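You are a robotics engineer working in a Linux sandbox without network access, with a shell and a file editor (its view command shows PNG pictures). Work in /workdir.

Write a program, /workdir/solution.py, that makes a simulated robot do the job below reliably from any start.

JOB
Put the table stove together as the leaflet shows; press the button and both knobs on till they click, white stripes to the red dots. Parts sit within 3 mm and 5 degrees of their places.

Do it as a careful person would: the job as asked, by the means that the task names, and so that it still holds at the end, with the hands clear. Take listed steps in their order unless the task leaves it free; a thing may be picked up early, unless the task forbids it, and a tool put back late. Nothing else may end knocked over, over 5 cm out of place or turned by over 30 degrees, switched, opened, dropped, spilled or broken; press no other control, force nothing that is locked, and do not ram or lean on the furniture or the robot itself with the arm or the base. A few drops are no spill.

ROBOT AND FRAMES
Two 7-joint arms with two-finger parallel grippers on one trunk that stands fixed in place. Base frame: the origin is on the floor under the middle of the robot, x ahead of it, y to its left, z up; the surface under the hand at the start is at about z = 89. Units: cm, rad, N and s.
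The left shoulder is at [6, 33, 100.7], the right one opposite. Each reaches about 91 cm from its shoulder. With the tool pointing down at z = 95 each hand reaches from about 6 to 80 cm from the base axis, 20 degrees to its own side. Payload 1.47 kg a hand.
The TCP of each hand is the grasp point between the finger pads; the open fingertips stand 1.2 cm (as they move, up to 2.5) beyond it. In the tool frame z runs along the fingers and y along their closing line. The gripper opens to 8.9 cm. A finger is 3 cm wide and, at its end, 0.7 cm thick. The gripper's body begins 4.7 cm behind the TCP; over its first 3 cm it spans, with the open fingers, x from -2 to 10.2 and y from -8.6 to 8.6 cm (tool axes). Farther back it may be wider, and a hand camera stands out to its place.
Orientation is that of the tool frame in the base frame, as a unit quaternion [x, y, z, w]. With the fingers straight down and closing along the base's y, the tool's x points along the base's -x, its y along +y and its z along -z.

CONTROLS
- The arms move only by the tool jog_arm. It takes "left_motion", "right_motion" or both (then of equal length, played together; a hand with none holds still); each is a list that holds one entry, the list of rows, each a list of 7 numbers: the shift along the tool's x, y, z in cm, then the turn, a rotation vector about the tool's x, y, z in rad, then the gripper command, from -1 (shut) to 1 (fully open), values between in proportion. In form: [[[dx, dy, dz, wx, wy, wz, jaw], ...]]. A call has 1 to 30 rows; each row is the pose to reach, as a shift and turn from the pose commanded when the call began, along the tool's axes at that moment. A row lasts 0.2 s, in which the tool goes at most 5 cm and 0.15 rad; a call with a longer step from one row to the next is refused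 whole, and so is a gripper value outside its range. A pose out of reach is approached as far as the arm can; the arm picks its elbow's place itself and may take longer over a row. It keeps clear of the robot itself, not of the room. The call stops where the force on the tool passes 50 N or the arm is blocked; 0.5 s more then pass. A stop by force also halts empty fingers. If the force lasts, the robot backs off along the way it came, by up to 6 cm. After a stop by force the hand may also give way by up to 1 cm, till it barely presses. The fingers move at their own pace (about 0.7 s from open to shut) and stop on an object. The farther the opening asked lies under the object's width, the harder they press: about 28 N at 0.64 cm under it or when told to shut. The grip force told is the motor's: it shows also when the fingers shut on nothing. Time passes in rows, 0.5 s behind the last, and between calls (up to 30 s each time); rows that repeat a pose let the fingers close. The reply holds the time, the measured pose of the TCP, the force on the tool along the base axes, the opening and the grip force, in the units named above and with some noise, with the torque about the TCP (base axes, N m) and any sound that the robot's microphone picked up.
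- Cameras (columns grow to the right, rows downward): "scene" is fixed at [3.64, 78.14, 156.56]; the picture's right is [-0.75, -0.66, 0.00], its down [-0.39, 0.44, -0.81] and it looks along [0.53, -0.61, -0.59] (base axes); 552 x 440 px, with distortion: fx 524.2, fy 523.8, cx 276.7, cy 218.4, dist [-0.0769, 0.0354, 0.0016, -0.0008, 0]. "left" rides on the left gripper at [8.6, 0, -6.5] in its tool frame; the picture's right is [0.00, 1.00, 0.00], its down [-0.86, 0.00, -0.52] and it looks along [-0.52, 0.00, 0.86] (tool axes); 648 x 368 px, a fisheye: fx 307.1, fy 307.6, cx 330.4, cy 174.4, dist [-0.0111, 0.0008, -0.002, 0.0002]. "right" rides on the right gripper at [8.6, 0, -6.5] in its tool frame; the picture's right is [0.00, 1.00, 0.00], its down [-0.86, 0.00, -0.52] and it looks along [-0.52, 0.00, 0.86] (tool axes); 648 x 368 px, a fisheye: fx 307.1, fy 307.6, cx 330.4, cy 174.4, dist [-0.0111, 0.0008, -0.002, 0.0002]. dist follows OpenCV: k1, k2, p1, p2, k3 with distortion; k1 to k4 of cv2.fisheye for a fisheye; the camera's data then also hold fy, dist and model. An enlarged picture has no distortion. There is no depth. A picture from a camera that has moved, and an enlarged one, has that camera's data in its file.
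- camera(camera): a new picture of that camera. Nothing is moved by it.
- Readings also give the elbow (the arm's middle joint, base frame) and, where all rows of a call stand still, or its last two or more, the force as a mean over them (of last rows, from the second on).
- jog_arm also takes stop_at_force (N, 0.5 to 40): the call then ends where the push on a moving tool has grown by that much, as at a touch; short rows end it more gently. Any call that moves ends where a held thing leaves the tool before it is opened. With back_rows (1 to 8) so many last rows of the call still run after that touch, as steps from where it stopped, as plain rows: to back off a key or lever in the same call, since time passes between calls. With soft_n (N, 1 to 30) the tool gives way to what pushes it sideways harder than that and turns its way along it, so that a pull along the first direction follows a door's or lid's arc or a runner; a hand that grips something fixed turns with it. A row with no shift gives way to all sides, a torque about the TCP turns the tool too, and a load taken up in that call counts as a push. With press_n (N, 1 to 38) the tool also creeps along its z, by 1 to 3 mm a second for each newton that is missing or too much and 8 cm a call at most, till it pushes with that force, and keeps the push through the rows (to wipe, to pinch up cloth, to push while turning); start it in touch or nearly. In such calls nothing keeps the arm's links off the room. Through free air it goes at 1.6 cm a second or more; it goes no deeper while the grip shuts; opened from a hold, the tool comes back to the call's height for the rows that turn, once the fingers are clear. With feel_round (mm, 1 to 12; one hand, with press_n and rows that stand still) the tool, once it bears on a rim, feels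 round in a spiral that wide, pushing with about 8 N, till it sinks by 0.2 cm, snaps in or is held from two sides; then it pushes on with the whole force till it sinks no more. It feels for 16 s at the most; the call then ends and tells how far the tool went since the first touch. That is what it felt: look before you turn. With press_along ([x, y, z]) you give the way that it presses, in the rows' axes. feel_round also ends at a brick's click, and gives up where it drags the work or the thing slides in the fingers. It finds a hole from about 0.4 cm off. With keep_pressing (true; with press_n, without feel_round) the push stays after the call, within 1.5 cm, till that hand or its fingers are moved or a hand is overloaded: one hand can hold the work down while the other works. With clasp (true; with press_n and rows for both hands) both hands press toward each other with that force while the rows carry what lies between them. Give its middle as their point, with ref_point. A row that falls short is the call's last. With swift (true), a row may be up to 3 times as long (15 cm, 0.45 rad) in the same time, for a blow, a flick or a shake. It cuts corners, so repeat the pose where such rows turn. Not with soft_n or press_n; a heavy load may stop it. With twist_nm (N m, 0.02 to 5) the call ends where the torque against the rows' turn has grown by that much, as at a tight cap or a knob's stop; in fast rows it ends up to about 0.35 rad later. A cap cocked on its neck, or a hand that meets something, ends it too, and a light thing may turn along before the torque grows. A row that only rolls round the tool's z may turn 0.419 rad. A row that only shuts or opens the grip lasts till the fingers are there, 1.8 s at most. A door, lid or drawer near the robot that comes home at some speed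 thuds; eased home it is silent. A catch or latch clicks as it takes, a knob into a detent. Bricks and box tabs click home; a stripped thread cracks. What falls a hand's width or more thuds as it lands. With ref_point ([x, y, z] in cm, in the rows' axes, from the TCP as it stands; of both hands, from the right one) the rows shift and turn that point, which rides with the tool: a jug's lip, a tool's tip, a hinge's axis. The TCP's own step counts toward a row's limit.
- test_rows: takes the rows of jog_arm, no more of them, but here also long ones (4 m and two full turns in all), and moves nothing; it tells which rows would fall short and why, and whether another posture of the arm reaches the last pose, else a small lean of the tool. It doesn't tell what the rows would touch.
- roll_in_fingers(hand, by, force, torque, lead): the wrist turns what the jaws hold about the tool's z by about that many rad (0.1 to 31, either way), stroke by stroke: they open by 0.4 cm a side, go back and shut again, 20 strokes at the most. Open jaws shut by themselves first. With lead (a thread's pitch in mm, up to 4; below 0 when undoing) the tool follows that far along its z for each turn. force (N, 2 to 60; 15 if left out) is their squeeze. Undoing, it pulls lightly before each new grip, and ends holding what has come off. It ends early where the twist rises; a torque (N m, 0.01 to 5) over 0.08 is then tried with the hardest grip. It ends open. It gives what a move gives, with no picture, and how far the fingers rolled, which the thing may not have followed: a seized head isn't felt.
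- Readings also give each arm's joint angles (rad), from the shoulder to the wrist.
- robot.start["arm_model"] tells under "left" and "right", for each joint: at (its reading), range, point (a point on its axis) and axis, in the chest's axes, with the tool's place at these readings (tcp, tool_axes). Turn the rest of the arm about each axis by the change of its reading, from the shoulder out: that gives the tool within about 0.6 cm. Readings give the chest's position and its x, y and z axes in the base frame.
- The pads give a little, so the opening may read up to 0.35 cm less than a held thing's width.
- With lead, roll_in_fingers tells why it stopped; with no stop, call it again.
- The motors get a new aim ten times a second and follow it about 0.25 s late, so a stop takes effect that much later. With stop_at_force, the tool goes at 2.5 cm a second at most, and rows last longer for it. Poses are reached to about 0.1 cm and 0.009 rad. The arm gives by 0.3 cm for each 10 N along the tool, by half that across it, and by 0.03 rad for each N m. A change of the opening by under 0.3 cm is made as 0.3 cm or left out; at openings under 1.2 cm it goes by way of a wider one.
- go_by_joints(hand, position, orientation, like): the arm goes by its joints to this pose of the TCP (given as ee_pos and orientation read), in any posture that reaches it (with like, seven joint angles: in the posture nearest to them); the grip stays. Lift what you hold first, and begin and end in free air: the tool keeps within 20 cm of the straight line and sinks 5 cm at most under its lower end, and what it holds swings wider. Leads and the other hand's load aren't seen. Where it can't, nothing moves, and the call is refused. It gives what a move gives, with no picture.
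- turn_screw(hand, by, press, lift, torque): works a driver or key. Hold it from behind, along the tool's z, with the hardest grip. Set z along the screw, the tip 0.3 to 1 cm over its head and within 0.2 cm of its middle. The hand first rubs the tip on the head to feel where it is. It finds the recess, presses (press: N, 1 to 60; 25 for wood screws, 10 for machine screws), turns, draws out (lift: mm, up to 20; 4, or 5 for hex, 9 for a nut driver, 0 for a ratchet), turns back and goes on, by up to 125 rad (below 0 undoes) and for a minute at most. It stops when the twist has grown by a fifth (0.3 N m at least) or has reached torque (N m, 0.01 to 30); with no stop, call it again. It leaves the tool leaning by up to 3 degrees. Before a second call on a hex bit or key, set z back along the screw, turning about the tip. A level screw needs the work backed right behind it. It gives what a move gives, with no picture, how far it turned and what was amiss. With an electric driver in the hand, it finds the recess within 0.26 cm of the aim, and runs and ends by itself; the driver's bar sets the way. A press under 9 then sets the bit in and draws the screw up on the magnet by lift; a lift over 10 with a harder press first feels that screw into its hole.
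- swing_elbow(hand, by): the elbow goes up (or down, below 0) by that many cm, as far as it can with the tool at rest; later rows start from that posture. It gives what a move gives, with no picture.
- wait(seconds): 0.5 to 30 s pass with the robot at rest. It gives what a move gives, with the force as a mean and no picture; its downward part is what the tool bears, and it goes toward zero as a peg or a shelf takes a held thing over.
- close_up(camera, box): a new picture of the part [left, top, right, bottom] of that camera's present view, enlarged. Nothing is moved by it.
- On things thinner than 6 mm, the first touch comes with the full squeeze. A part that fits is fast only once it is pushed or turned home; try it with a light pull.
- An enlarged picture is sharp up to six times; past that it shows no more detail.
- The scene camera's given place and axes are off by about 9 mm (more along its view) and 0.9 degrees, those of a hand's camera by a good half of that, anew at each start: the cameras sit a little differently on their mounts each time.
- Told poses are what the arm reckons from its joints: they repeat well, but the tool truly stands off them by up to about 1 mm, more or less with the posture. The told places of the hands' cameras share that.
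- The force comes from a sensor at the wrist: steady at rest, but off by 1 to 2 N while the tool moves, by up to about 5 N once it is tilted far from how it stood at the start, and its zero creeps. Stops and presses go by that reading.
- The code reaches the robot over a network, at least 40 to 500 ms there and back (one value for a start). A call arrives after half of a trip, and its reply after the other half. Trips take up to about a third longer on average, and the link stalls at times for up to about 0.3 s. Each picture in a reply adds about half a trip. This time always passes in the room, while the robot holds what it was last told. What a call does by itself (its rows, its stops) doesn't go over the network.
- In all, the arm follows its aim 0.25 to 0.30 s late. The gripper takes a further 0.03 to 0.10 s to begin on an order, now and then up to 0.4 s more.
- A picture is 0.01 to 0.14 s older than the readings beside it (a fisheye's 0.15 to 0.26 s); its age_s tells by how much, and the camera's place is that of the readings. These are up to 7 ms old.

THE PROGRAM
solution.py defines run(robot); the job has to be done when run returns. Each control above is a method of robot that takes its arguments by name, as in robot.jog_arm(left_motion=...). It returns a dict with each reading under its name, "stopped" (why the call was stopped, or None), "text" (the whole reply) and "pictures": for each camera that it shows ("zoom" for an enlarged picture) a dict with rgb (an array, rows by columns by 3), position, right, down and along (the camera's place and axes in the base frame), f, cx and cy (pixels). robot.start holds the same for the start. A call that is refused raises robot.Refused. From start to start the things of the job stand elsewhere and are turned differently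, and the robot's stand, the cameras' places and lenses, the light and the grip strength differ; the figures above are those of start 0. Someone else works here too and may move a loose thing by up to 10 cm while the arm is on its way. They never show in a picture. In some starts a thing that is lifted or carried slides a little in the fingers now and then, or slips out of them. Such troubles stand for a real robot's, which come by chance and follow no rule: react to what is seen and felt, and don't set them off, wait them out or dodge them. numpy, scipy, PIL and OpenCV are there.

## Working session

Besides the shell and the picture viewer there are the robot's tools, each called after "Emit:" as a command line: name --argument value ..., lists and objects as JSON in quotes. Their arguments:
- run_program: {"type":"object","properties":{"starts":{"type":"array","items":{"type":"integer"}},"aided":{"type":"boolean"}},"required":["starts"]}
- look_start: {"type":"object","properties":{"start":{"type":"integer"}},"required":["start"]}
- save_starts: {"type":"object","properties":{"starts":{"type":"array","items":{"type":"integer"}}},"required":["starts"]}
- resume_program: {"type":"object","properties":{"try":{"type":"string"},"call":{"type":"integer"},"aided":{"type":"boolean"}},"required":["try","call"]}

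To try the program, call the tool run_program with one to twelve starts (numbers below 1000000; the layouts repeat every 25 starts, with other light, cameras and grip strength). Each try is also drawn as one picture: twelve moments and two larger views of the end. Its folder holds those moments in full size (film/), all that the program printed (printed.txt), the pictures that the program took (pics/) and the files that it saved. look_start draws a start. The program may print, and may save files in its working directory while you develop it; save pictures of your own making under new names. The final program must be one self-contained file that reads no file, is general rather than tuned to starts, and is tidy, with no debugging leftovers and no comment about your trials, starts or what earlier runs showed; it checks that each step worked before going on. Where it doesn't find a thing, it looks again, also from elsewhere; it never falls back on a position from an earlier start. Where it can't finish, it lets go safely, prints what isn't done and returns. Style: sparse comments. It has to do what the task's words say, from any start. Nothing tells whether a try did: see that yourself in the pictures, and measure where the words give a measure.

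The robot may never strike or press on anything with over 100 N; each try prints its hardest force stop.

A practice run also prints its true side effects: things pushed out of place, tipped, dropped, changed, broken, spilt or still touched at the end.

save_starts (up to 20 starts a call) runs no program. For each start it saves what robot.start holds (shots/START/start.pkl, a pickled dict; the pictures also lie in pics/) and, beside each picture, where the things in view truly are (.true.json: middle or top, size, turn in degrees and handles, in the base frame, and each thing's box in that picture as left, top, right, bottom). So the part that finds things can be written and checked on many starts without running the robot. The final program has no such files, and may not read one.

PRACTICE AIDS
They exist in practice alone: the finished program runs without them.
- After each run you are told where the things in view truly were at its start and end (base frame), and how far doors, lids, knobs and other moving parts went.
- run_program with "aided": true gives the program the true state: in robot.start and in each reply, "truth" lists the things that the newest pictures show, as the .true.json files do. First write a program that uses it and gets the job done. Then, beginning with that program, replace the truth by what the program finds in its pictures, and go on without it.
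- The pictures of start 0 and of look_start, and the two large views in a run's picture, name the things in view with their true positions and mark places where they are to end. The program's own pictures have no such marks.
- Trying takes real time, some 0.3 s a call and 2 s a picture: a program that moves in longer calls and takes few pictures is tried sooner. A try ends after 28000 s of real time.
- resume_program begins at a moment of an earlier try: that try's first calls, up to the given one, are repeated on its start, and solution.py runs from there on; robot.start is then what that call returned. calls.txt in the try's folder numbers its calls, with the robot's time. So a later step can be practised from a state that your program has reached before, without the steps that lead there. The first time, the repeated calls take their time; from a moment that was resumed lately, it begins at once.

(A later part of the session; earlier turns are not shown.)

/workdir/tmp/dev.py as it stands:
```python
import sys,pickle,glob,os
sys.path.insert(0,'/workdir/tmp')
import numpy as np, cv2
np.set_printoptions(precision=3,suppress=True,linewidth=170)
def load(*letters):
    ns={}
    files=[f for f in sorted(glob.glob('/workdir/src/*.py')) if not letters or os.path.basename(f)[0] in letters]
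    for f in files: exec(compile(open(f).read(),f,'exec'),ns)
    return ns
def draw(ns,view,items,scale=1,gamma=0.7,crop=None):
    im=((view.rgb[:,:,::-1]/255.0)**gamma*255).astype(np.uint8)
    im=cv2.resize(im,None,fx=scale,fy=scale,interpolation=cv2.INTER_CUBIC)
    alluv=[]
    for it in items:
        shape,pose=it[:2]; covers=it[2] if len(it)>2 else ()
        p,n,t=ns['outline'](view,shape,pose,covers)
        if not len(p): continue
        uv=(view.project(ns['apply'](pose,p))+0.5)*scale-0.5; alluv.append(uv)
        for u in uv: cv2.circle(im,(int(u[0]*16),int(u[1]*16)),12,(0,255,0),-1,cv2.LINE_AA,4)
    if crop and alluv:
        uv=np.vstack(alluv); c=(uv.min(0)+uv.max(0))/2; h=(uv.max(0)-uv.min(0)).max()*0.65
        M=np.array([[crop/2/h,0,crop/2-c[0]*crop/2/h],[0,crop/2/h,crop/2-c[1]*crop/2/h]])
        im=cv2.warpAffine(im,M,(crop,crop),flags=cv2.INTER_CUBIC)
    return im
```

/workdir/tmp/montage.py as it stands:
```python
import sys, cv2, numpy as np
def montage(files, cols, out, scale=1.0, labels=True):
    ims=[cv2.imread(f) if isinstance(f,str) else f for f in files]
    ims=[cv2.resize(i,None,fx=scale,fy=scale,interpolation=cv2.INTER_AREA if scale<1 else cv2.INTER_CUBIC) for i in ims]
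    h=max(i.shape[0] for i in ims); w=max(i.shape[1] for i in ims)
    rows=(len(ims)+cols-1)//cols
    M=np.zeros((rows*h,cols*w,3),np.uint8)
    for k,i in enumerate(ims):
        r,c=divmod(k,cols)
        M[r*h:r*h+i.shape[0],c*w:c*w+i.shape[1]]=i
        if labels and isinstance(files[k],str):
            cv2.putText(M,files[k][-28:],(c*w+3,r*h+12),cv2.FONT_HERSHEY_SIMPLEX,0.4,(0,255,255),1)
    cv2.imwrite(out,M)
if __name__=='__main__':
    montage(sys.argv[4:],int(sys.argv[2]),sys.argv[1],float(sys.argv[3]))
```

```bash
cd /workdir && sed -n 1,330p src/h_job.py
```

```text
# ---------------------------------------------------------------- the job


class Step:
    """A part's place in the stove's axes, how high over it the part enters, whether it clicks on,
    and the side on which it is sought first (0: that of its seat)."""

    def __init__(self, kind, place, entry=0.0, clicks=False, tray=0):
        self.kind, self.seat, self.entry, self.clicks, self.tray = kind, upright(*place), entry, clicks, tray
        self.name = f"{kind.name} on the stove's {'left' if place[1] > 0 else 'right'}"


def leaflet_steps():
    # A knob slips over its keyed shaft best when it is aimed a hair toward the front.
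    knob_x = CONTROLS_X - 0.06
    return ([Step(TUBE, (0, y, 0), 1.2) for y in BURNER_YS]
            + [Step(crown, (0, y, 0), 1.2, tray=side) for crown, y, side in zip(CROWNS, BURNER_YS, (1, -1))]
            + [Step(lid, (0, y, 2.4), 0.6, tray=side) for lid, y, side in zip(LIDS, BURNER_YS, (1, -1))]
            + [Step(GRATE, (0, y, 0), 0.6) for y in BURNER_YS]
            + [Step(KNOB, (knob_x, y, 0), 0.8, clicks=True) for y in SHAFT_YS]
            + [Step(BUTTON, (CONTROLS_X, BUTTON_Y, 0), 0.8, clicks=True, tray=-1)])


def grips(kind, pitch):
    """Poses of the tool in the part's axes; a leaning hand takes it near the pads' low corner."""
    slide = kind.slide if isinstance(kind, Fallen) else min(0.6, 2 * pitch)
    edge = (-kind.offset, 0, kind.tip + 1.5 * math.tan(abs(pitch)) - slide * math.tan(pitch))
    grip = tool_pose(edge, math.pi, pitch) @ rigid(shift=(slide, 0, -fingertip(kind.width)))
    return [grip, upright(0, 0, 0, math.pi) @ grip] if kind is KNOB else [grip]


def thumbs(kind):
    """Poses, in the part's axes, in which the shut fingers touch its top: flat, or leaning on their low corner."""
    return [tool_pose((0, 0, kind.height), math.pi, pitch) @ rigid(shift=(1.3 * bool(pitch), 0, -fingertip(0)))
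            for pitch in (0, 0.2, 0.4, 0.6, 0.8)]


class Plan:
    """Which hand takes a part, how, where the part lies, and which way round it goes on its seat."""

    def __init__(self, step, hand, grip, part, turn, cost):
        self.step, self.kind, self.hand, self.grip, self.part, self.turn = step, step.kind, hand, grip, part, turn
        self.cost, self.held = cost, None

    @property
    def pick(self):
        return self.part @ self.grip

    @property
    def carried(self):
        return self.hand.eye @ self.held

    def tool_for(self, pose):
        return pose @ inv(self.carried) @ self.hand.pose


class Job:
    # Where to look for parts: spots ahead and to the side of the stove's middle, and the wrist's turn.
    # At a turn below 0 the camera faces away from the window, whose glare greys the black parts.
    LOOKOUTS = (-1.5, 33.5, -1.5), (-8.5, 33.5, 0.0), (-15.5, 12, -1.5), (0, 8, -1.5), (-1.5, 33.5, 1.5), (0, 8, 0.8)
    # Views of the stove that calibrate a hand's camera: spot, height, wrist's turn, pitch.
    CALIBRATION = ((-5, 6, 15, -1.8, 0.0), (-5, 8, 9, -0.7, 0.35), (-3, 9, 7, 0.0, 0.2),
                   (-7, 5, 12, 0.6, 0.1), (-4, 7, 12, 1.8, 0.15))
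    # Bare spots on the stove's top where a part may be put down, to be taken anew.
    RELAYS = (-12.4, -13.5, 0.0), (-10.5, 0.0, 0.0), (0.0, 0.0, 0.0)
    # How far to the side of the stove the fingers and the wrist may go: the hand then turns clear of the wall.
    ROOM, OUTERMOST = 53, ((0, 0, 0), (0, 0, -22))
    # Ways in which a part may have moved in the fingers: across, along, and tipping.
    SLIDES = (0, 0, 0), (0, -0.1, 0.1), (0, -0.4, 0), (0.4, 0, 0), (-0.4, 0, 0)

    def __init__(self, robot):
        self.hands = {hand.side: hand for hand in (Hand(robot, "left"), Hand(robot, "right"))}
        self.busy, self.stove = self.hands[1], upright(60, 0, STOVE_Z)
        self.todo, self.done, self.doubtful = leaflet_steps(), [], []
        self.loose, self.failed_grips, self.last_seen = [], [], None

    # -- the room

    @property
    def top(self):
        return self.stove[2, 3]

    @property
    def free_height(self):
        return self.top + GRATE.height + 4.5

    @property
    def middle(self):
        return apply(self.stove, STOVE_BODY[:, :2].mean(0).tolist() + [0])

    @property
    def faces_robot(self):
        return self.stove[0, 0] > 0.9

    def over_stove(self, pose, margin=0.0):
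        place, corners = (inv(self.stove) @ pose)[:2, 3], STOVE_BODY[:, :2]
        return bool(np.all((place > corners.min(0) - margin) & (place < corners.max(0) + margin)))

    def carry_height(self, step, start):
        """As low as will clear what is on; where they can, the controls pass in front of the burners."""
        around = (step.clicks and self.faces_robot) or not self.over_stove(self.seat(step))
        passed = [s for s in self.done if s.clicks or not around or self.over_stove(start)]
        return self.top + 1.2 + max([1.2] + [s.seat[2, 3] + s.kind.height for s in passed])

    def seat(self, step):
        return self.stove @ step.seat

    def body(self):
        return [apply(self.stove, STOVE_BODY)]

    def mounted(self):
        return [solid for step in self.done for solid in step.kind.shape.placed(self.seat(step))]

    def is_mounted(self, kind, pose):
        return any(apart(pose, self.seat(step)) < 2 for step in self.done if step.kind is kind)

    def obstacles(self, beside):
        """The upper rims of all that stands around, but for what is at that pose."""
        things = [(step.kind, self.seat(step)) for step in self.done] + self.loose
        return ([apply(self.stove, top_rims([STOVE_BODY]))]
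                + [apply(pose, kind.rims) for kind, pose in things if 1.5 < apart(pose, beside) < 25])

    def move(self, hand, goal, height=None, step=4.0):
        if not hand.travel(goal, self.free_height if height is None else height, step):
            self.failed_grips.append(goal)
            raise Trouble(f"the {hand.name} hand stopped short: {hand.state['stopped'] or 'out of reach'}")

    def rest(self, hand):
        return tool_pose((46, self.stove[1, 3] + 40 * hand.side, self.top + 17), hand.side * 2.6)

    def use(self, hand, where):
        """Clears the other hand out of the way of work at that pose."""
        other, self.busy = self.hands[-hand.side], hand
        rest = self.rest(other)
        back = tool_pose((28, np.clip(rest[1, 3], -33, 33), self.top + 27), other.side * 2.6)
        if apart(other.aim, back) > 3:
            if apart(other.aim, rest) > 3:
                self.move(other, rest)
            if apart(where, rest) < 25:
                if apart(hand.aim, rest) < 32:
                    self.move(hand, self.rest(hand))
                self.move(other, back)
        return hand

    # -- the stove and the cameras

    def find_stove(self, views):
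        def best_in(views):
            return best_of([f for view in views for f in search(view, STOVE, STOVE_Z, (60, 0), (25, 32), 3)
                            if f.shown > 0.5])

        found = best_in(views)
        for side, y, turn in ((1, 12, -1.5), (-1, -8, 1.5), (1, 5, 0), (-1, -5, 0)):
            if found.score < 0.8:
                hand = self.use(self.hands[side], self.stove)
                self.move(hand, hand.above((55, y, STOVE_Z), 20, turn))
                found = best_of([found, best_in([hand.look()])])
        if found.score < 0.65:
            raise Trouble("the stove was not found")
        self.stove = upright(*found.pose[:2, 3], STOVE_Z, yaw_of(found.pose))

    def calibrate(self, hand):
        """Finds how the camera sits on the hand, and where the stove is, from several views of it."""
        seen = []
        for x, y, height, turn, pitch in self.CALIBRATION:
            spot = self.stove[:3, 3] + (x, hand.side * y, 0)
            self.move(self.use(hand, self.stove), hand.above(spot, height, hand.side * turn, pitch))
            view = hand.zoom(spot, 12)
            found = best_of([fit([view], STOVE.shape, f.pose, [1, 1, 1, 0.05, 0.05, 0.05], reach=0.4)
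                             for f in search(view, STOVE, self.top, self.stove[:2, 3], (3, 3), 2)])
            if found.score > 0.7:
                seen.append((view, found))
        if len(seen) < 3:
            raise Trouble(f"the {hand.name} camera does not see the stove well")
        self.stove = upright(*self.stove[:3, 3], yaw_of(best_of(found for _, found in seen).pose))

        def misfit(x):
            stove = self.stove @ upright(*x[6:])
            gaps = [x[:6] / [1, 1, 1, 0.02, 0.02, 0.02], [(stove[2, 3] - STOVE_Z) / 0.05]]
            for view, found in seen:
                lever = np.eye(6)
                lever[:3, 3:] = np.cross(np.eye(3), apply(inv(found.pose), view.eye))
                cov = found.cov + lever @ np.diag([0.03 ** 2] * 3 + [0.001 ** 2] * 3) @ lever.T
                gap = six_of(inv(found.pose) @ view.pose @ inv(view.told @ twist(x[:6])) @ stove)
                gaps.append(np.linalg.solve(np.linalg.cholesky(cov), gap))
            return np.concatenate(gaps)

        x = least_squares(misfit, np.zeros(10), loss="soft_l1", f_scale=2.0).x
        note("calibrated", hand, seen, misfit(x), x)
        if np.sqrt(np.mean(misfit(x) ** 2)) > 4:
            raise Trouble(f"the views of the {hand.name} camera do not agree")
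        hand.mount, self.stove = x[:6], self.stove @ upright(*x[6:])

    def prepare(self):
        for views in ([hand.lens for hand in self.hands.values()], [], []):
            try:
                self.find_stove(views)
                for side in (-1, 1):
                    self.calibrate(self.hands[side])
                return
            except Trouble as trouble:
                print(trouble)
        raise Trouble("the stove could not be measured")

    def sight_stove(self, plan):
        """Takes the stove's place anew, as this hand's camera sees it from over the seat."""
        seat = self.seat(plan.step)
        covers = self.mounted() + plan.kind.shape.placed(plan.carried)
        view = plan.hand.zoom(seat[:3, 3], 12).covered(covers)
        found = fit([view], STOVE.shape, self.stove, [0.15, 0.15, 0.05, 0.002, 0.002, 0.005], 0.4, seat)
        note("stove", plan.step, view, self.stove, found)
        if found.score > 0.7:
            self.stove = level(found.pose @ plan.step.seat) @ inv(plan.step.seat)
            return True
        found = best_of(search(plan.hand.look().covered(covers), STOVE, self.top, self.stove[:2, 3], (11, 11), 3))
        if found.score < 0.7:
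            raise Trouble("the stove is not where it was")
        pose = min(found.pose, turned_about(found.pose), key=lambda way: angle_between(way, self.stove))
        self.stove = upright(*pose[:2, 3], self.top, yaw_of(pose))
        return False

    # -- finding and taking a part

    def lookouts(self, step):
        first = step.tray or math.copysign(1, self.seat(step)[1, 3] - self.middle[1])
        spots = [(x, side * y, turn) for side in (first, -first) for x, y, turn in self.LOOKOUTS]
        if self.last_seen is not None:
            spots.insert(0, (*(self.last_seen[:2, 3] - self.middle[:2]), -1.5))
        return spots

    def survey(self, step, forms, x, y, turn):
        """Looks round a spot, notes the loose parts there, and gives the fits of the step's part in these forms."""
        spot = upright(*(self.middle + (x, y, TRAY_Z - STOVE_Z)))
        hand = self.use(self.hands[1 if y > 0 else -1], spot)
        self.move(hand, hand.above(spot[:3, 3], 23 if abs(y) > 20 else 26, turn, back=6.5 * bool(turn)))
        view, fits = hand.look(), []
        for kind in dict.fromkeys([s.kind for s in self.todo] + forms):
            for found in search(view.covered(self.body()), kind, spot[2, 3] - 0.1, spot[:2, 3] + (5, 0), (30, 25)):
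                ahead = found.pose[0, 3] - self.middle[0]
                # The table ends in front; the leaflet, with its drawings of the parts, stands behind.
                if self.over_stove(found.pose) or ahead < -27 or (kind is not GRATE and ahead > 18):
                    continue
                if kind in forms:
                    fits.append(found)
                if found.score > 0.6 and not isinstance(kind, Fallen):
                    self.loose.append((kind, found.pose))
        if abs(y) < 26:
            view, half = view.covered(self.mounted()), np.ptp(self.body()[0], axis=0) / 2
            levels = self.top + np.unique([0, step.seat[2, 3], step.seat[2, 3] + step.entry])
            ways = [(step.kind, z) for z in levels] + [(form, self.top) for form in forms[1:]]
            fits += [f for kind, z in ways for f in search(view, kind, z, self.middle, half, 6)
                     if not self.is_mounted(step.kind, f.pose)]
        note("survey", view, fits)
        return sorted(fits, key=lambda f: -f.score)

    def best_turn(self, hand, kind, pose, grip, height, turns=None):
        """The best way round to hold the part at that pose: its cost and the turn."""
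        rims, best = self.obstacles(pose), (math.inf, None)
        points, firsts = np.vstack(rims), np.cumsum([0] + [len(rim) for rim in rims[:-1]])
        for turn in turns or kind.turns():
            tool = pose @ turn @ grip
            roomy = np.abs(apply(tool, self.OUTERMOST)[:, 1] - self.middle[1]).max() < self.ROOM
            if roomy and hand.reaches(tool) and hand.reaches(raised_to(tool, height)):
                gaps = np.minimum.reduceat(gripper_gaps(tool, kind.width + 1.4, points), firsts)
                cost = 0.15 * abs(hand.angles(tool)[0]) + np.sum(3 * np.maximum(0, 1.3 - gaps) ** 2 + 5 * (gaps < 0.15))
                cost += sum(2 * (tool[:3, 1] @ g[:3, 1]) ** 6 for g in self.failed_grips if apart(g, tool) < 3)
                if apart(hand.aim, tool) < 6:
                    cost += 0.3 * angle_between(hand.aim, tool)
                best = min(best, (cost, turn), key=lambda b: b[0])
        return best

    def plan(self, step, pose, hands):
        kind, best, least = step.kind, None, math.inf
        for hand in hands:
            across = apart(pose, self.rest(self.hands[-hand.side])) < 25
            for pitch in np.arange(0, kind.lean + 0.01, 0.05):
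                own = 3 * pitch + 0.3 * (hand is not self.busy) + 1.5 * across
                for grip in grips(kind, pitch) if own < least else ():
                    height = max(self.free_height, self.carry_height(step, pose) + grip[2, 3])
                    (cost, turn), (more, seat_turn) = (self.best_turn(hand, kind, at, grip, height)
                                                       for at in (pose, self.seat(step)))
                    if own + cost + more < least:
                        least = own + cost + more
                        best = Plan(step, hand, grip, pose @ turn, seat_turn, least)
        return best

    def relays(self, kind):
        def room(place, step):
            return np.hypot(*(apply(step.seat, step.kind.rims) - place)[:, :2].T).min() - kind.radius

        return [place for place in self.RELAYS if kind is not GRATE and all(room(place, s) > 0.5 for s in self.done)]

    def plan_in_two(self, step, pose, hands):
        """The first of two moves: to where the other hand reaches the part, or round where it lies."""
        kind, local, places, ways = step.kind, inv(self.stove) @ pose, self.relays(step.kind), []
        if kind is KNOB:
            places += [(*local[:3, 3], yaw_of(local) + turn) for turn in (-2.0, -1.6, -1.2, 1.2, 1.6, 2.0)]
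        for halt in (Step(kind, place) for place in places):
            first, second = self.plan(halt, pose, hands), self.plan(step, self.seat(halt), self.hands.values())
            if first and second:
                ways.append((first.cost + second.cost, first))
        return min(ways, key=lambda way: way[0])[1] if ways else None

    def plan_tipping(self, kind, pose):
        """A move that tips a fallen part a quarter turn on, toward upright if it can, and leaves it on the stove."""
        plans, halts = [], [Step(kind, place) for place in self.relays(kind)]
        for hand, less, halt in itertools.product(self.hands.values(), (0, 0.15, 0.3), halts):
            grip, = grips(kind, kind.pitch + less)
            tipped = rigid(rot([0, kind.pitch + less - TIPPING_PITCH, 0])) @ upright(0, 0, -kind.hub)
            lowest = apply(tipped, np.vstack([kind.shape.points, apply(grip, (-1.7, 0, 2.5))]))[:, 2].min()
            tipped = shifted(tipped, x=kind.width / 4, z=-lowest)
            # A hand that lies across the arm keeps the wrist bent, and so free to turn every way.
            across = [turn for turn in TUBE.turns()
                      if 0.7 < -hand.side * hand.angles(self.seat(halt) @ turn @ tipped @ grip)[0] < 1.7]
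            more, seat_turn = self.best_turn(hand, kind, self.seat(halt), tipped @ grip, self.free_height, across)
            # Taken by its ends, a part that lies hemmed in is at least brought into the open.
            for yaw, own in ((0, 0), (math.pi, 5), (math.pi / 2, 8), (-math.pi / 2, 8)):
                part = pose @ upright(0, 0, 0, yaw)
                cost, turn = self.best_turn(hand, kind, part, grip, self.free_height)
                cost += more + own + 10 * less + 0.5 * (hand is not self.busy)
                if cost < math.inf:
                    plans.append(Plan(halt, hand, grip, part @ turn, seat_turn @ tipped, cost))
        return min(plans, key=lambda plan: plan.cost, default=None)

    def examine(self, step, pose):
        """Looks closely at a part, from above it and from where it will be taken. Gives a plan or None."""
        kind, views = step.kind, []
```

```bash
cd /workdir && sed -n 331,620p src/h_job.py
```

```text
        def plan_for(hands):
            if kind is not step.kind:
                return self.plan_tipping(kind, pose)
            return self.plan(step, pose, hands) or self.plan_in_two(step, pose, hands)

        plan = plan_for(self.hands.values())
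        for near in (False, True):
            if plan is None:
                return None
            hand = self.use(plan.hand, pose)
            if near:
                hand.set_opening(kind.width + 1.4)
                self.move(hand, shifted(plan.pick, z=kind.height - kind.tip + 2.5), self.passing_height(plan))
            else:
                back = plan.pick[:2, 0] * -4.5
                goal = raised_to(shifted(plan.pick, *back, 6 + kind.radius), self.free_height)
                self.move(hand, hand.within_reach(goal))
            view = hand.zoom(apply(pose, kind.shape.middle), kind.radius + 2.0)
            views.append(view.covered(self.mounted() if self.over_stove(pose) else self.body()))
            kind, found = posture(views[-1], step.kind, pose)
            note("examine", kind, views[-1], found)
            strayed = found.score < 0.48 or apart(found.pose, pose) > (0.6 if near else 3)
            if strayed or self.is_mounted(step.kind, found.pose):
                self.failed_grips.append(plan.pick)
                return None
            if near:
                tilt = 0.03 * (tilt_of(found.pose) > 1e-4)
                found = fit(views, kind.shape, found.pose, [0.3, 0.3, 0.3, tilt, tilt, 0.1 * bool(kind.period)], 0.25)
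                note("examined", kind, views, found)
            pose = found.pose
            plan = plan_for([hand])
        return plan

    def passing_height(self, plan):
        """How high the hand has to be to turn over the part."""
        return self.free_height if self.over_stove(plan.part, 4.5) else plan.pick[2, 3] + 6

    def seek(self, step):
        if self.last_seen is not None and self.over_stove(self.last_seen):
            plan = self.examine(step, upright(*self.last_seen[:2, 3], self.top))
            if plan:
                return plan
            self.clear(self.busy)
        self.loose, tried = [], []
        for least in (0.6, 0.45):
            for lookout in self.lookouts(step):
                forms = [step.kind] + (step.kind.fallen if least < 0.5 or self.last_seen is not None else [])
                for _ in range(3):
                    poses = [f.pose for f in self.survey(step, forms, *lookout)
                             if f.score > least and sum(math.dist(f.pose[:3, 3], p[:3, 3]) < 2 for p in tried) < 2]
                    if not poses:
                        break
                    plan = self.examine(step, poses[0])
                    if plan:
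                        return plan
                    tried.append(poses[0])
                    self.clear(self.busy)
        return None

    def take(self, plan):
        hand, kind = self.use(plan.hand, plan.part), plan.kind
        self.last_seen = plan.part
        hand.set_opening(kind.width + 1.4)
        self.move(hand, shifted(plan.pick, z=kind.height - kind.tip + 0.7), self.passing_height(plan))
        spare = max(0.2, kind.hub - 0.35) if isinstance(kind, Fallen) else 0.2
        if not hand.go(plan.pick, 0.4, stop_at_force=5) and hand.pose[2, 3] > plan.pick[2, 3] + spare:
            self.failed_grips.append(plan.pick)
            raise Trouble("the fingers met something")
        hand.set_opening(0)
        note("gripped", plan)
        if not hand.holds(kind):
            self.failed_grips.append(plan.pick)
            raise Trouble(f"the grip is {hand.opening:.1f} cm wide")
        plan.held = inv(hand.eye) @ plan.part

    def clear(self, hand):
        """Lifts the empty hand away and opens it."""
        hand.go(hand.within_reach(raised_to(hand.aim, self.free_height)))
        hand.set_opening(FULL_OPENING)
        hand.unwind()

    # -- setting it in place

    def see_held(self, plan):
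        """Finds how the part sits in the fingers now."""
        hand, kind = plan.hand, plan.kind
        if not hand.holds(kind):
            raise Trouble("the part slipped")
        view = hand.zoom(apply(plan.carried, kind.shape.middle), kind.radius + 1.0)
        pose, yaw = plan.carried, 0.02 * bool(kind.period)
        axes = pose @ upright(-kind.offset, 0, kind.tip + 0.7)
        found = fit([view], kind.shape, pose, [0.1, 0.1, 0.03, 0.01, 0.02, yaw], 0.15, axes)
        found.score += 0.08
        note("tight", found)
        if found.score < 0.9:
            starts = [axes @ twist([x, 0, z, 0, pitch, 0]) for x, z, pitch in self.SLIDES]
            found = best_of([found] + [fit([view], kind.shape, start @ inv(axes) @ pose,
                                           [0.3, 0.1, 0.3, 0.01, 0.1, yaw], 0.35, start) for start in starts])
        note("held", hand, kind, view, pose, axes, found)
        if found.score < 0.4:
            raise Trouble("the part is not seen in the fingers")
        plan.held = inv(view.pose) @ found.pose

    def over_seat(self, plan, rise):
        return plan.tool_for(shifted(self.seat(plan.step) @ plan.turn, z=rise))

    def height_of(self, plan):
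        return plan.carried[2, 3] - self.seat(plan.step)[2, 3]

    def draw_out(self, plan):
        """Slides a part that lies under a grate's bar out from there."""
        bars = [apply(pose, GRATE.rims) for kind, pose in self.loose if kind is GRATE]
        if bars and plan.kind is not GRATE:
            away = min(plan.part[:2, 3] - np.vstack(bars)[:, :2], key=np.linalg.norm)
            lack = plan.kind.radius + 0.4 - np.linalg.norm(away)
            if lack > 0:
                note("draw_out", lack, away)
                plan.hand.go(shifted(plan.hand.aim, *away * lack / np.linalg.norm(away), 0.2), 0.3, stop_at_force=5)

    def carry(self, plan):
        hand, height = plan.hand, self.carry_height(plan.step, plan.part)
        self.draw_out(plan)
        self.move(hand, raised_to(hand.aim, height + hand.pose[2, 3] - plan.part[2, 3]), step=2.5)
        self.see_held(plan)
        lifted = plan.tool_for(raised_to(level(plan.carried), height))
        away = self.stove[:2, 0] if self.faces_robot else np.array([1.0, 0.0])
        behind = (plan.carried - self.seat(plan.step))[:2, 3] @ away
        if behind > (0.5 if plan.step.clicks else 3):
            self.move(hand, shifted(lifted, *away * -behind), lifted[2, 3], 2.5)
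        self.move(hand, self.over_seat(plan, plan.step.entry + 1.2), lifted[2, 3], 2.5)

    def align(self, plan):
        hand = plan.hand
        for _ in range(5):
            self.see_held(plan)
            steady = not self.over_stove(self.seat(plan.step)) or self.sight_stove(plan)
            goal = self.over_seat(plan, plan.step.entry + 1.2)
            if steady and apart(goal, hand.pose) < 0.4 and angle_between(goal, hand.pose) < 0.04:
                return
            self.move(hand, goal, self.carry_height(plan.step, plan.carried) + plan.grip[2, 3], 2.5)
        raise Trouble("the part does not keep still in the fingers")

    def lower(self, plan):
        """Lowers the part into its seat; tells whether it got there."""
        hand, step = plan.hand, plan.step
        entry, home = self.over_seat(plan, step.entry + 0.35), self.over_seat(plan, -0.15)
        hand.clicked = False
        hand.go(entry, 0.5)
        hand.settle(entry)
        hand.go(home, 0.15, stop_at_force=6)
        note("lowered", step, plan)
        if self.height_of(plan) > 0.3 and hand.holds(plan.kind):
            hand.press(12, feel_round=3)
            note("felt", step, plan)
        if not hand.holds(plan.kind):
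            raise Trouble("the part slipped")
        return self.height_of(plan) < (0.5 if step.clicks else 0.3)

    def insert(self, plan):
        for _ in range(3):
            self.align(plan)
            if self.lower(plan):
                return
            self.move(plan.hand, self.over_seat(plan, plan.step.entry + 1.2), step=1.0)
        raise Trouble("the part does not go in")

    def tip_over(self, plan):
        hand = plan.hand
        self.draw_out(plan)
        self.move(hand, raised_to(self.over_seat(plan, 0), self.free_height), step=2.5)
        hand.go(self.over_seat(plan, -0.3), 0.4, stop_at_force=4)
        note("tipped", plan)
        if hand.pose[2, 3] > self.over_seat(plan, 3)[2, 3]:
            self.failed_grips.append(hand.pose)
            raise Trouble("the hand met something")

    def let_go(self, plan):
        hand, kind = plan.hand, plan.kind
        hand.set_opening(max(kind.width + 1.4, hand.opening + 0.8))
        hand.go(shifted(hand.aim, z=kind.height - kind.tip + 2.5), 1.0)

    def abandon(self, plan):
        """Takes a part that is still in the fingers back to where it lay, and lets go."""
        hand = plan.hand
        if plan.held is not None and hand.opening > 0.3:
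            height = self.carry_height(plan.step, self.stove) + plan.grip[2, 3] + 1
            hand.travel(shifted(plan.tool_for(plan.part), z=2), height, 2.5)
            hand.go(shifted(hand.aim, z=-2.6), 0.3, stop_at_force=4)
        if plan.held is not None:
            self.last_seen = plan.carried
        self.let_go(plan)

    def push_home(self, step):
        """Presses on a seated part with the tips of the shut fingers; tells whether it clicked."""
        seat = self.seat(step)
        ways = [(*self.best_turn(hand, BUTTON, seat, touch, self.free_height), touch, hand)
                for touch in thumbs(step.kind) for hand in self.hands.values()]
        _, turn, touch, hand = min(ways, key=lambda way: way[0] + 3 * (math.pi - tilt_of(way[2])))
        if turn is None:
            return False
        self.move(self.use(hand, seat), shifted(seat @ turn @ touch, z=1.5))
        hand.set_opening(0)
        hand.clicked = False
        hand.go(seat @ turn @ touch, 0.2, stop_at_force=4)
        hand.press_till_click(38)
        note("thumbed", hand.name, hand.clicked, hand.pose[:3, 3] - (seat @ turn @ touch)[:3, 3], hand.reading("contact_force"))
        hand.go(shifted(hand.aim, z=3), 1.0)
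        return hand.clicked

    def in_place(self, step):
        """Whether the part is seen on its seat, from where the hand let go or else from above."""
        hand, kind, seat = self.busy, step.kind, self.seat(step)
        hand.set_opening(FULL_OPENING)
        for turn in (None, -1.5, 0.5):
            if turn is not None:
                self.move(hand, hand.above(seat[:3, 3], 12, turn))
            view = hand.zoom(apply(seat, kind.shape.middle), kind.radius + 1.5)
            found = fit([view], kind.shape, seat, [0.1, 0.1, 0.1, 0.03, 0.03, 0.1 * bool(kind.period)], 0.3)
            note("check", step, view, seat, found)
            off = six_of(inv(seat) @ found.pose)
            if found.score > 0.45 and np.linalg.norm(off[:3]) < 0.3 and np.linalg.norm(off[3:]) < math.radians(5):
                return True
        return False

    def put_on(self, plan):
        """Takes the part to the plan's seat and lets go; tells whether it is fast there."""
        try:
            self.take(plan)
            if isinstance(plan.kind, Fallen):
                self.tip_over(plan)
            else:
                self.carry(plan)
                self.insert(plan)
            fast = plan.step.clicks and plan.hand.press_on(plan.kind.push)
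        except Trouble:
            note("trouble", self.busy)
            self.abandon(plan)
            raise
        self.let_go(plan)
        self.last_seen = self.seat(plan.step)
        return fast

    def do(self, step):
        """Puts a part on; tells whether it was then seen in its place and, if it clicks on, is fast."""
        self.failed_grips, self.last_seen, placed, fast = [], None, False, False
        for _ in range(9):
            try:
                plan = None if fast else self.seek(step)
                if plan is None:
                    break
                placed = False
                fast = self.put_on(plan)
                placed, heard = plan.step is step, plan.hand.clicked
                if placed:
                    if step.clicks and not (fast and heard):
                        fast = self.push_home(step) or heard
                    if self.in_place(step):
                        return fast == step.clicks
            except Trouble as trouble:
                print(f"{step.name}: {trouble}")
                self.clear(self.busy)
        if not placed:
            raise Trouble(f"the {step.name} could not be put on")
        return False

    def assemble(self):
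        self.prepare()
        while self.todo:
            note("step", self.todo[0])
            if not self.do(self.todo[0]):
                self.doubtful.append(self.todo[0])
            self.done.append(self.todo.pop(0))

    def withdraw(self):
        hand = self.busy
        self.clear(hand)
        hand.travel(hand.above(self.middle + (-5, 25 * hand.side, 0), 25, 1.5 * hand.side), self.free_height)


def run(robot):
    job = Job(robot)
    for stage in (job.assemble, job.withdraw):
        try:
            stage()
        except Trouble as trouble:
            print(f"Stopped: {trouble}")
    for step in job.doubtful:
        print(f"Put on, but not seen in its place or not heard to click: {step.name}")
    print("Not done: " + ", ".join(step.name for step in job.todo) if job.todo else "All parts are on.")
```

```bash
cd /workdir && cat tmp/gr2.py && cat tmp/faults.py && cat tmp/off.py tmp/ed.py
```

```text
from off import *
import time,sys
def aslant(view, kind, middle, count=3, N=40000):
    rng = np.random.default_rng(0)
    points, normals = kind.sign
    across = np.column_stack([normals, np.zeros(len(normals))])
    probes = np.stack([points - 0.45 * across, points + 0.45 * across])
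    def scores(six):
        turns = (Rotation.from_rotvec(six[:, 3:] * (1, 1, 0)) * Rotation.from_rotvec(six[:, 3:] * (0, 0, 1))).as_matrix()
        places = np.einsum("nij,skj->nski", turns, probes) + six[:, None, None, :3]
        uv = view.project(places.reshape(-1, 3))
        rgb = np.vstack([view.sample(part) for part in np.array_split(uv.reshape(len(six), -1, 2), len(six)//30000+1)])
        inside, outside = rgb.mean(2).reshape(len(six), 2, -1).transpose(1, 0, 2)
        seen = view.shows(uv).reshape(len(six), 2, -1).all(1)
        return np.mean(np.tanh(6 * (outside - inside) / (outside + inside + 30)) * seen, axis=1), turns
    span = np.array([16, 16, 5, 0.7, 0.7, math.pi / 4])
    six = np.array([*middle, TRAY_Z + 4.5, 0, 0, 0]) + span * rng.uniform(-1, 1, (N, 6))
    best=six[np.argsort(-scores(six)[0])[:150]]
    for step in (1,1,0.8, 0.8,0.6,0.5,0.4,0.3):
        tries = best[:, None] + step * np.array([0.5, 0.5, 0.8, 0.12, 0.12, 0.07]) * rng.normal(size=(len(best), 40, 6)) * (np.arange(40) > 0)[:, None]
        s = scores(tries.reshape(-1, 6))[0].reshape(len(best), -1)
        best = tries[np.arange(len(best)), s.argmax(1)][np.argsort(-s.max(1))[:max(12, int(len(best) * 0.7))]]
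    s, turns = scores(best)
    fits=[fit([view], kind.shape, rigid(t, b[:3]), [0.6, 0.6, 1.0, 0.15, 0.15, 0.1], 0.7) for t, b in zip(turns[:6], best)]
    return s[:6], fits
if __name__=='__main__':
    ims=[]
    rs=[r for r in recs('036_start64') if r['what']=='survey' and r['kind']=='grate']
    for r in rs[:9]:
        v=view_of(r); t=time.time()
        c=v.eye+v.pose[:3,2]*(89.4-v.eye[2])/v.pose[2,2]
        s,fits=aslant(v,GRATE,(63,36)); f=best_of(fits)
        print(r['id'],round(time.time()-t,1),s.round(2),[round(x.score,2) for x in fits],round(f.shown,2),apply(f.pose,GRATE.shape.middle).round(1),round(np.degrees(tilt_of(f.pose))))
        ims.append(pic(v,[(GRATE.shape,f.pose)],f"{r['id']} {f.score:.2f}"))
    sheet(ims,3,520)


# practice-only fault injection
_F = dict(rng=None, drop=None, mute=False, offset=None, mode=MODE)
_jog, _do, _see = Hand.jog, Job.do, Job.see_held
def _fjog(self, rows, **options):
    if _F['drop'] is not None and self.jaw == -1 and self.opening > 0.3 and not options and len(rows) > 4:
        _F['drop'] -= 1
        if _F['drop'] < 0:
            _F['drop'] = None
            k = int(_F['rng'].integers(2, len(rows) - 1)); jaw = 2 * (self.opening + 0.7) / FULL_OPENING - 1
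            full = [[float(v) for v in r] + [-1.0 if i < k else float(jaw)] for i, r in enumerate(rows[:k + 2])]
            self.robot.jog_arm(**{f"{self.name}_motion": [full]})
            self.state = self.robot.jog_arm(**{f"{self.name}_motion": [[[0.0] * 6 + [-1.0]] * 2]})
            self.state = dict(self.state, stopped='INJECTED slip')
            print('INJECT drop at', self.pose[:3, 3], 'stove', (inv(_D['job'].stove) @ self.pose)[:3, 3])
            return
    _jog(self, rows, **options)
def _fdo(self, step):
    if _F['rng'] is None: _F['rng'] = np.random.default_rng(int(abs(self.stove[0, 3] * 1e4)))
    r = _F['rng']
    _F['late'] = 'late' in _F['mode'] and ('only' not in _F['mode'] or step.kind is GRATE)
    if 'drop' in _F['mode']: _F['drop'] = 0 if 'seat' not in _F['mode'] else None
    if 'mute' in _F['mode']: _F['mute'] = step.clicks and r.random() < 0.7; print('INJECT mute', _F['mute']) if step.clicks else 0
    _F['seat'] = 'seat' in _F['mode']
    if 'offset' in _F['mode']: _F['offset'] = ring(r.uniform(0.2, 0.8), 0, n=24)[r.integers(24)]
    try: return _do(self, step)
    except Trouble as t: print('GAVE UP', t); self.skipped.append(step)
_ptc = Hand.press_till_click
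def _fptc(self, most):
    if _F['mute'] and self.opening > 0.3: return
    _ptc(self, most)
Hand.press_till_click = _fptc
_lower = Job.lower
def _flower(self, plan):
    if _F.get('seat'):
        _F['seat'] = False; h = plan.hand; r = _F['rng']
        h.go(shifted(h.aim, *ring(r.uniform(0.4, 1.6), 0, n=24)[r.integers(24)])); h.set_opening(plan.kind.width + 0.7); h.set_opening(0)
        print('INJECT drop over seat'); raise Trouble('INJECTED')
    if _F['offset'] is not None:
        print('INJECT offset', _F['offset']); plan.held = inv(plan.hand.eye) @ shifted(plan.carried, *_F['offset']); _F['offset'] = None
    return _lower(self, plan)
def _fassemble(self):
    self.skipped = []
    self.prepare()
    while self.todo:
        note("step", self.todo[0])
        if not self.do(self.todo[0]): print('DOUBTFUL')
        s = self.todo.pop(0)
        if s not in self.skipped: self.done.append(s)
Hand.jog, Job.do, Job.lower, Job.assemble = _fjog, _fdo, _flower, _fassemble
_far = re.search(r'far(\d+)', _F['mode'])
if _far:
    _reaches = Hand.reaches
    def _freaches(self, pose):
        job = _D['job']
        return _reaches(self, pose) and not (job.over_stove(pose, 3) and self.stretch(pose) > REACH - int(_far.group(1)) - {KNOB: -2, BUTTON: 3, GRATE: -2}.get(job.todo[0].kind, 0))
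    Hand.reaches = _freaches
if 'tumble' in _F['mode']:
    _put_on, _tumbled = Job.put_on, set()
    def _fput(self, plan):
        step, r = self.todo[0], _F['rng']
        if step in _tumbled or not step.kind.fallen or isinstance(plan.kind, Fallen): return _put_on(self, plan)
        _tumbled.add(step); hand, kind = plan.hand, step.kind
        hub, pitch, slide = {TUBE: (1.7, -0.3, 0), KNOB: (0.55, -0.3, -0.8), BUTTON: (0.7, -0.3, -0.6)}.get(kind, (0.95, -0.55, -1.0))
        form = Fallen(kind, 0, hub, pitch, slide); form.period = 0
        pose, grip = level(plan.part), grips(form, pitch)[0]
        if r.random() < (0.6 if kind in LIDS else 0.3):
            p = self.plan_tipping(form, pose); print('INJECT flip', p and p.cost)
            if p: _put_on(self, p); raise Trouble('INJECTED flip')
        cost, turn = self.best_turn(hand, form, pose, grip, self.free_height)
        q = 1.55 if kind in LIDS else r.uniform(1.0, 1.55)
        tipped = rigid(rot([0, pitch - q, 0])) @ upright(0, 0, -form.hub)
        spot = shifted(pose, x=4, z=r.uniform(10, 12))
        more, st = self.best_turn(hand, form, spot, tipped @ grip, self.free_height)
        print('INJECT tumble', round(cost, 1), round(more, 1), round(q, 2))
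        if cost + more > 3: return _put_on(self, plan)
        p = Plan(step, hand, grip, pose @ turn, st, 0); p.kind = form
        self.take(p); self.move(hand, spot @ st @ tipped @ grip, None, 2.5); hand.set_opening(form.width + 1.4); hand.robot.wait(seconds=2)
        hand.go(shifted(hand.aim, z=5))
        note("trouble", hand)
        raise Trouble('INJECTED tumble')
    Job.put_on = _fput

if 'quick' in _F['mode']:
    _lookouts, _steps = Job.lookouts, leaflet_steps
    Job.lookouts = lambda self, step: _lookouts(self, step)[:2] if self.last_seen is not None else _lookouts(self, step)[:2] + _lookouts(self, step)[6:8]

if 'late' in _F['mode']:
    _see2 = Job.see_held
    def _fsee(self, plan):
        _see2(self, plan)
        if _F['late']: _F['late'] = False; _F['drop'] = 0
    Job.see_held = _fsee
from dev import *
from montage import montage
ns=load(*'abcdefgh'); globals().update({k:v for k,v in ns.items() if not k.startswith('__')})
ns['note']=lambda *a:None
KINDS={k.name:k for k in (TUBE,*CROWNS,*LIDS,GRATE,KNOB,BUTTON)}
def kind_of(t):
    n=t['name']; w=n.split()
    return KINDS.get(w[0]+' '+w[-1]) or KINDS.get(w[-1])
def recs(pat='011_*'):
    for f in sorted(glob.glob(f'/workdir/runs/{pat}/recs.pkl')):
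        for j,r in enumerate(pickle.load(open(f,'rb'))):
            r['id']=f.split('/')[-2].split('start')[1]+f'.{j}'; yield r
def view_of(r):
    v=View.__new__(View); d=dict(r['view']); v.rgb=cv2.imdecode(d.pop('png'),1); v.__dict__.update(d)
    v.smooth=cv2.GaussianBlur(v.rgb.astype(np.float32),(0,0),0.8 if v.fisheye else 1.2); return v
def true_pose(t):
    k=kind_of(t); return upright(*t['centre'][:2],t['centre'][2]-k.shape.middle[2],np.radians(t['yaw']+90))
def pic(view,items,name='',crop=None):
    im=((view.rgb[:,:,::-1]/255.0)**0.7*255).astype(np.uint8); k=2 if view.fisheye else 1
    if crop is not None and view.fisheye: k=5
    im=cv2.resize(im,None,fx=k,fy=k,interpolation=cv2.INTER_CUBIC)
    for shape,pose,*rest in items:
        p=outline(view,shape,pose)[0]
        if len(p):
            uv=(view.project(apply(pose,p))+0.5)*k-0.5
            for u in uv[::1 if view.fisheye else 2]: cv2.circle(im,(int(u[0]*16),int(u[1]*16)),12,(0,255,0),-1,cv2.LINE_AA,4)
            if rest: cv2.putText(im,rest[0],tuple(int(v) for v in uv.mean(0)),0,0.5,(0,255,255),1)
    if crop is not None:
        c=view.project(crop)[0]*k; im=cv2.getRectSubPix(im,(400,400),(float(c[0]),float(c[1])))
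    cv2.putText(im,name,(4,22),0,0.8,(0,255,255),2); return im
def sheet(ims,cols,w,out='/workdir/tmp/m.png'):
    ims=[cv2.resize(i,(w,int(w*ims[0].shape[0]/ims[0].shape[1])),interpolation=cv2.INTER_AREA) for i in ims]
    ims+=[np.zeros_like(ims[0])]*(-len(ims)%cols)
    cv2.imwrite(out,np.vstack([np.hstack(ims[i:i+cols]) for i in range(0,len(ims),cols)]))
def sub(f,a,b):
    f='/workdir/src/'+[n for n in __import__('os').listdir('/workdir/src') if n[0]==f][0]
    s=open(f).read(); assert s.count(a)==1,(f,a,s.count(a)); open(f,'w').write(s.replace(a,b))
```

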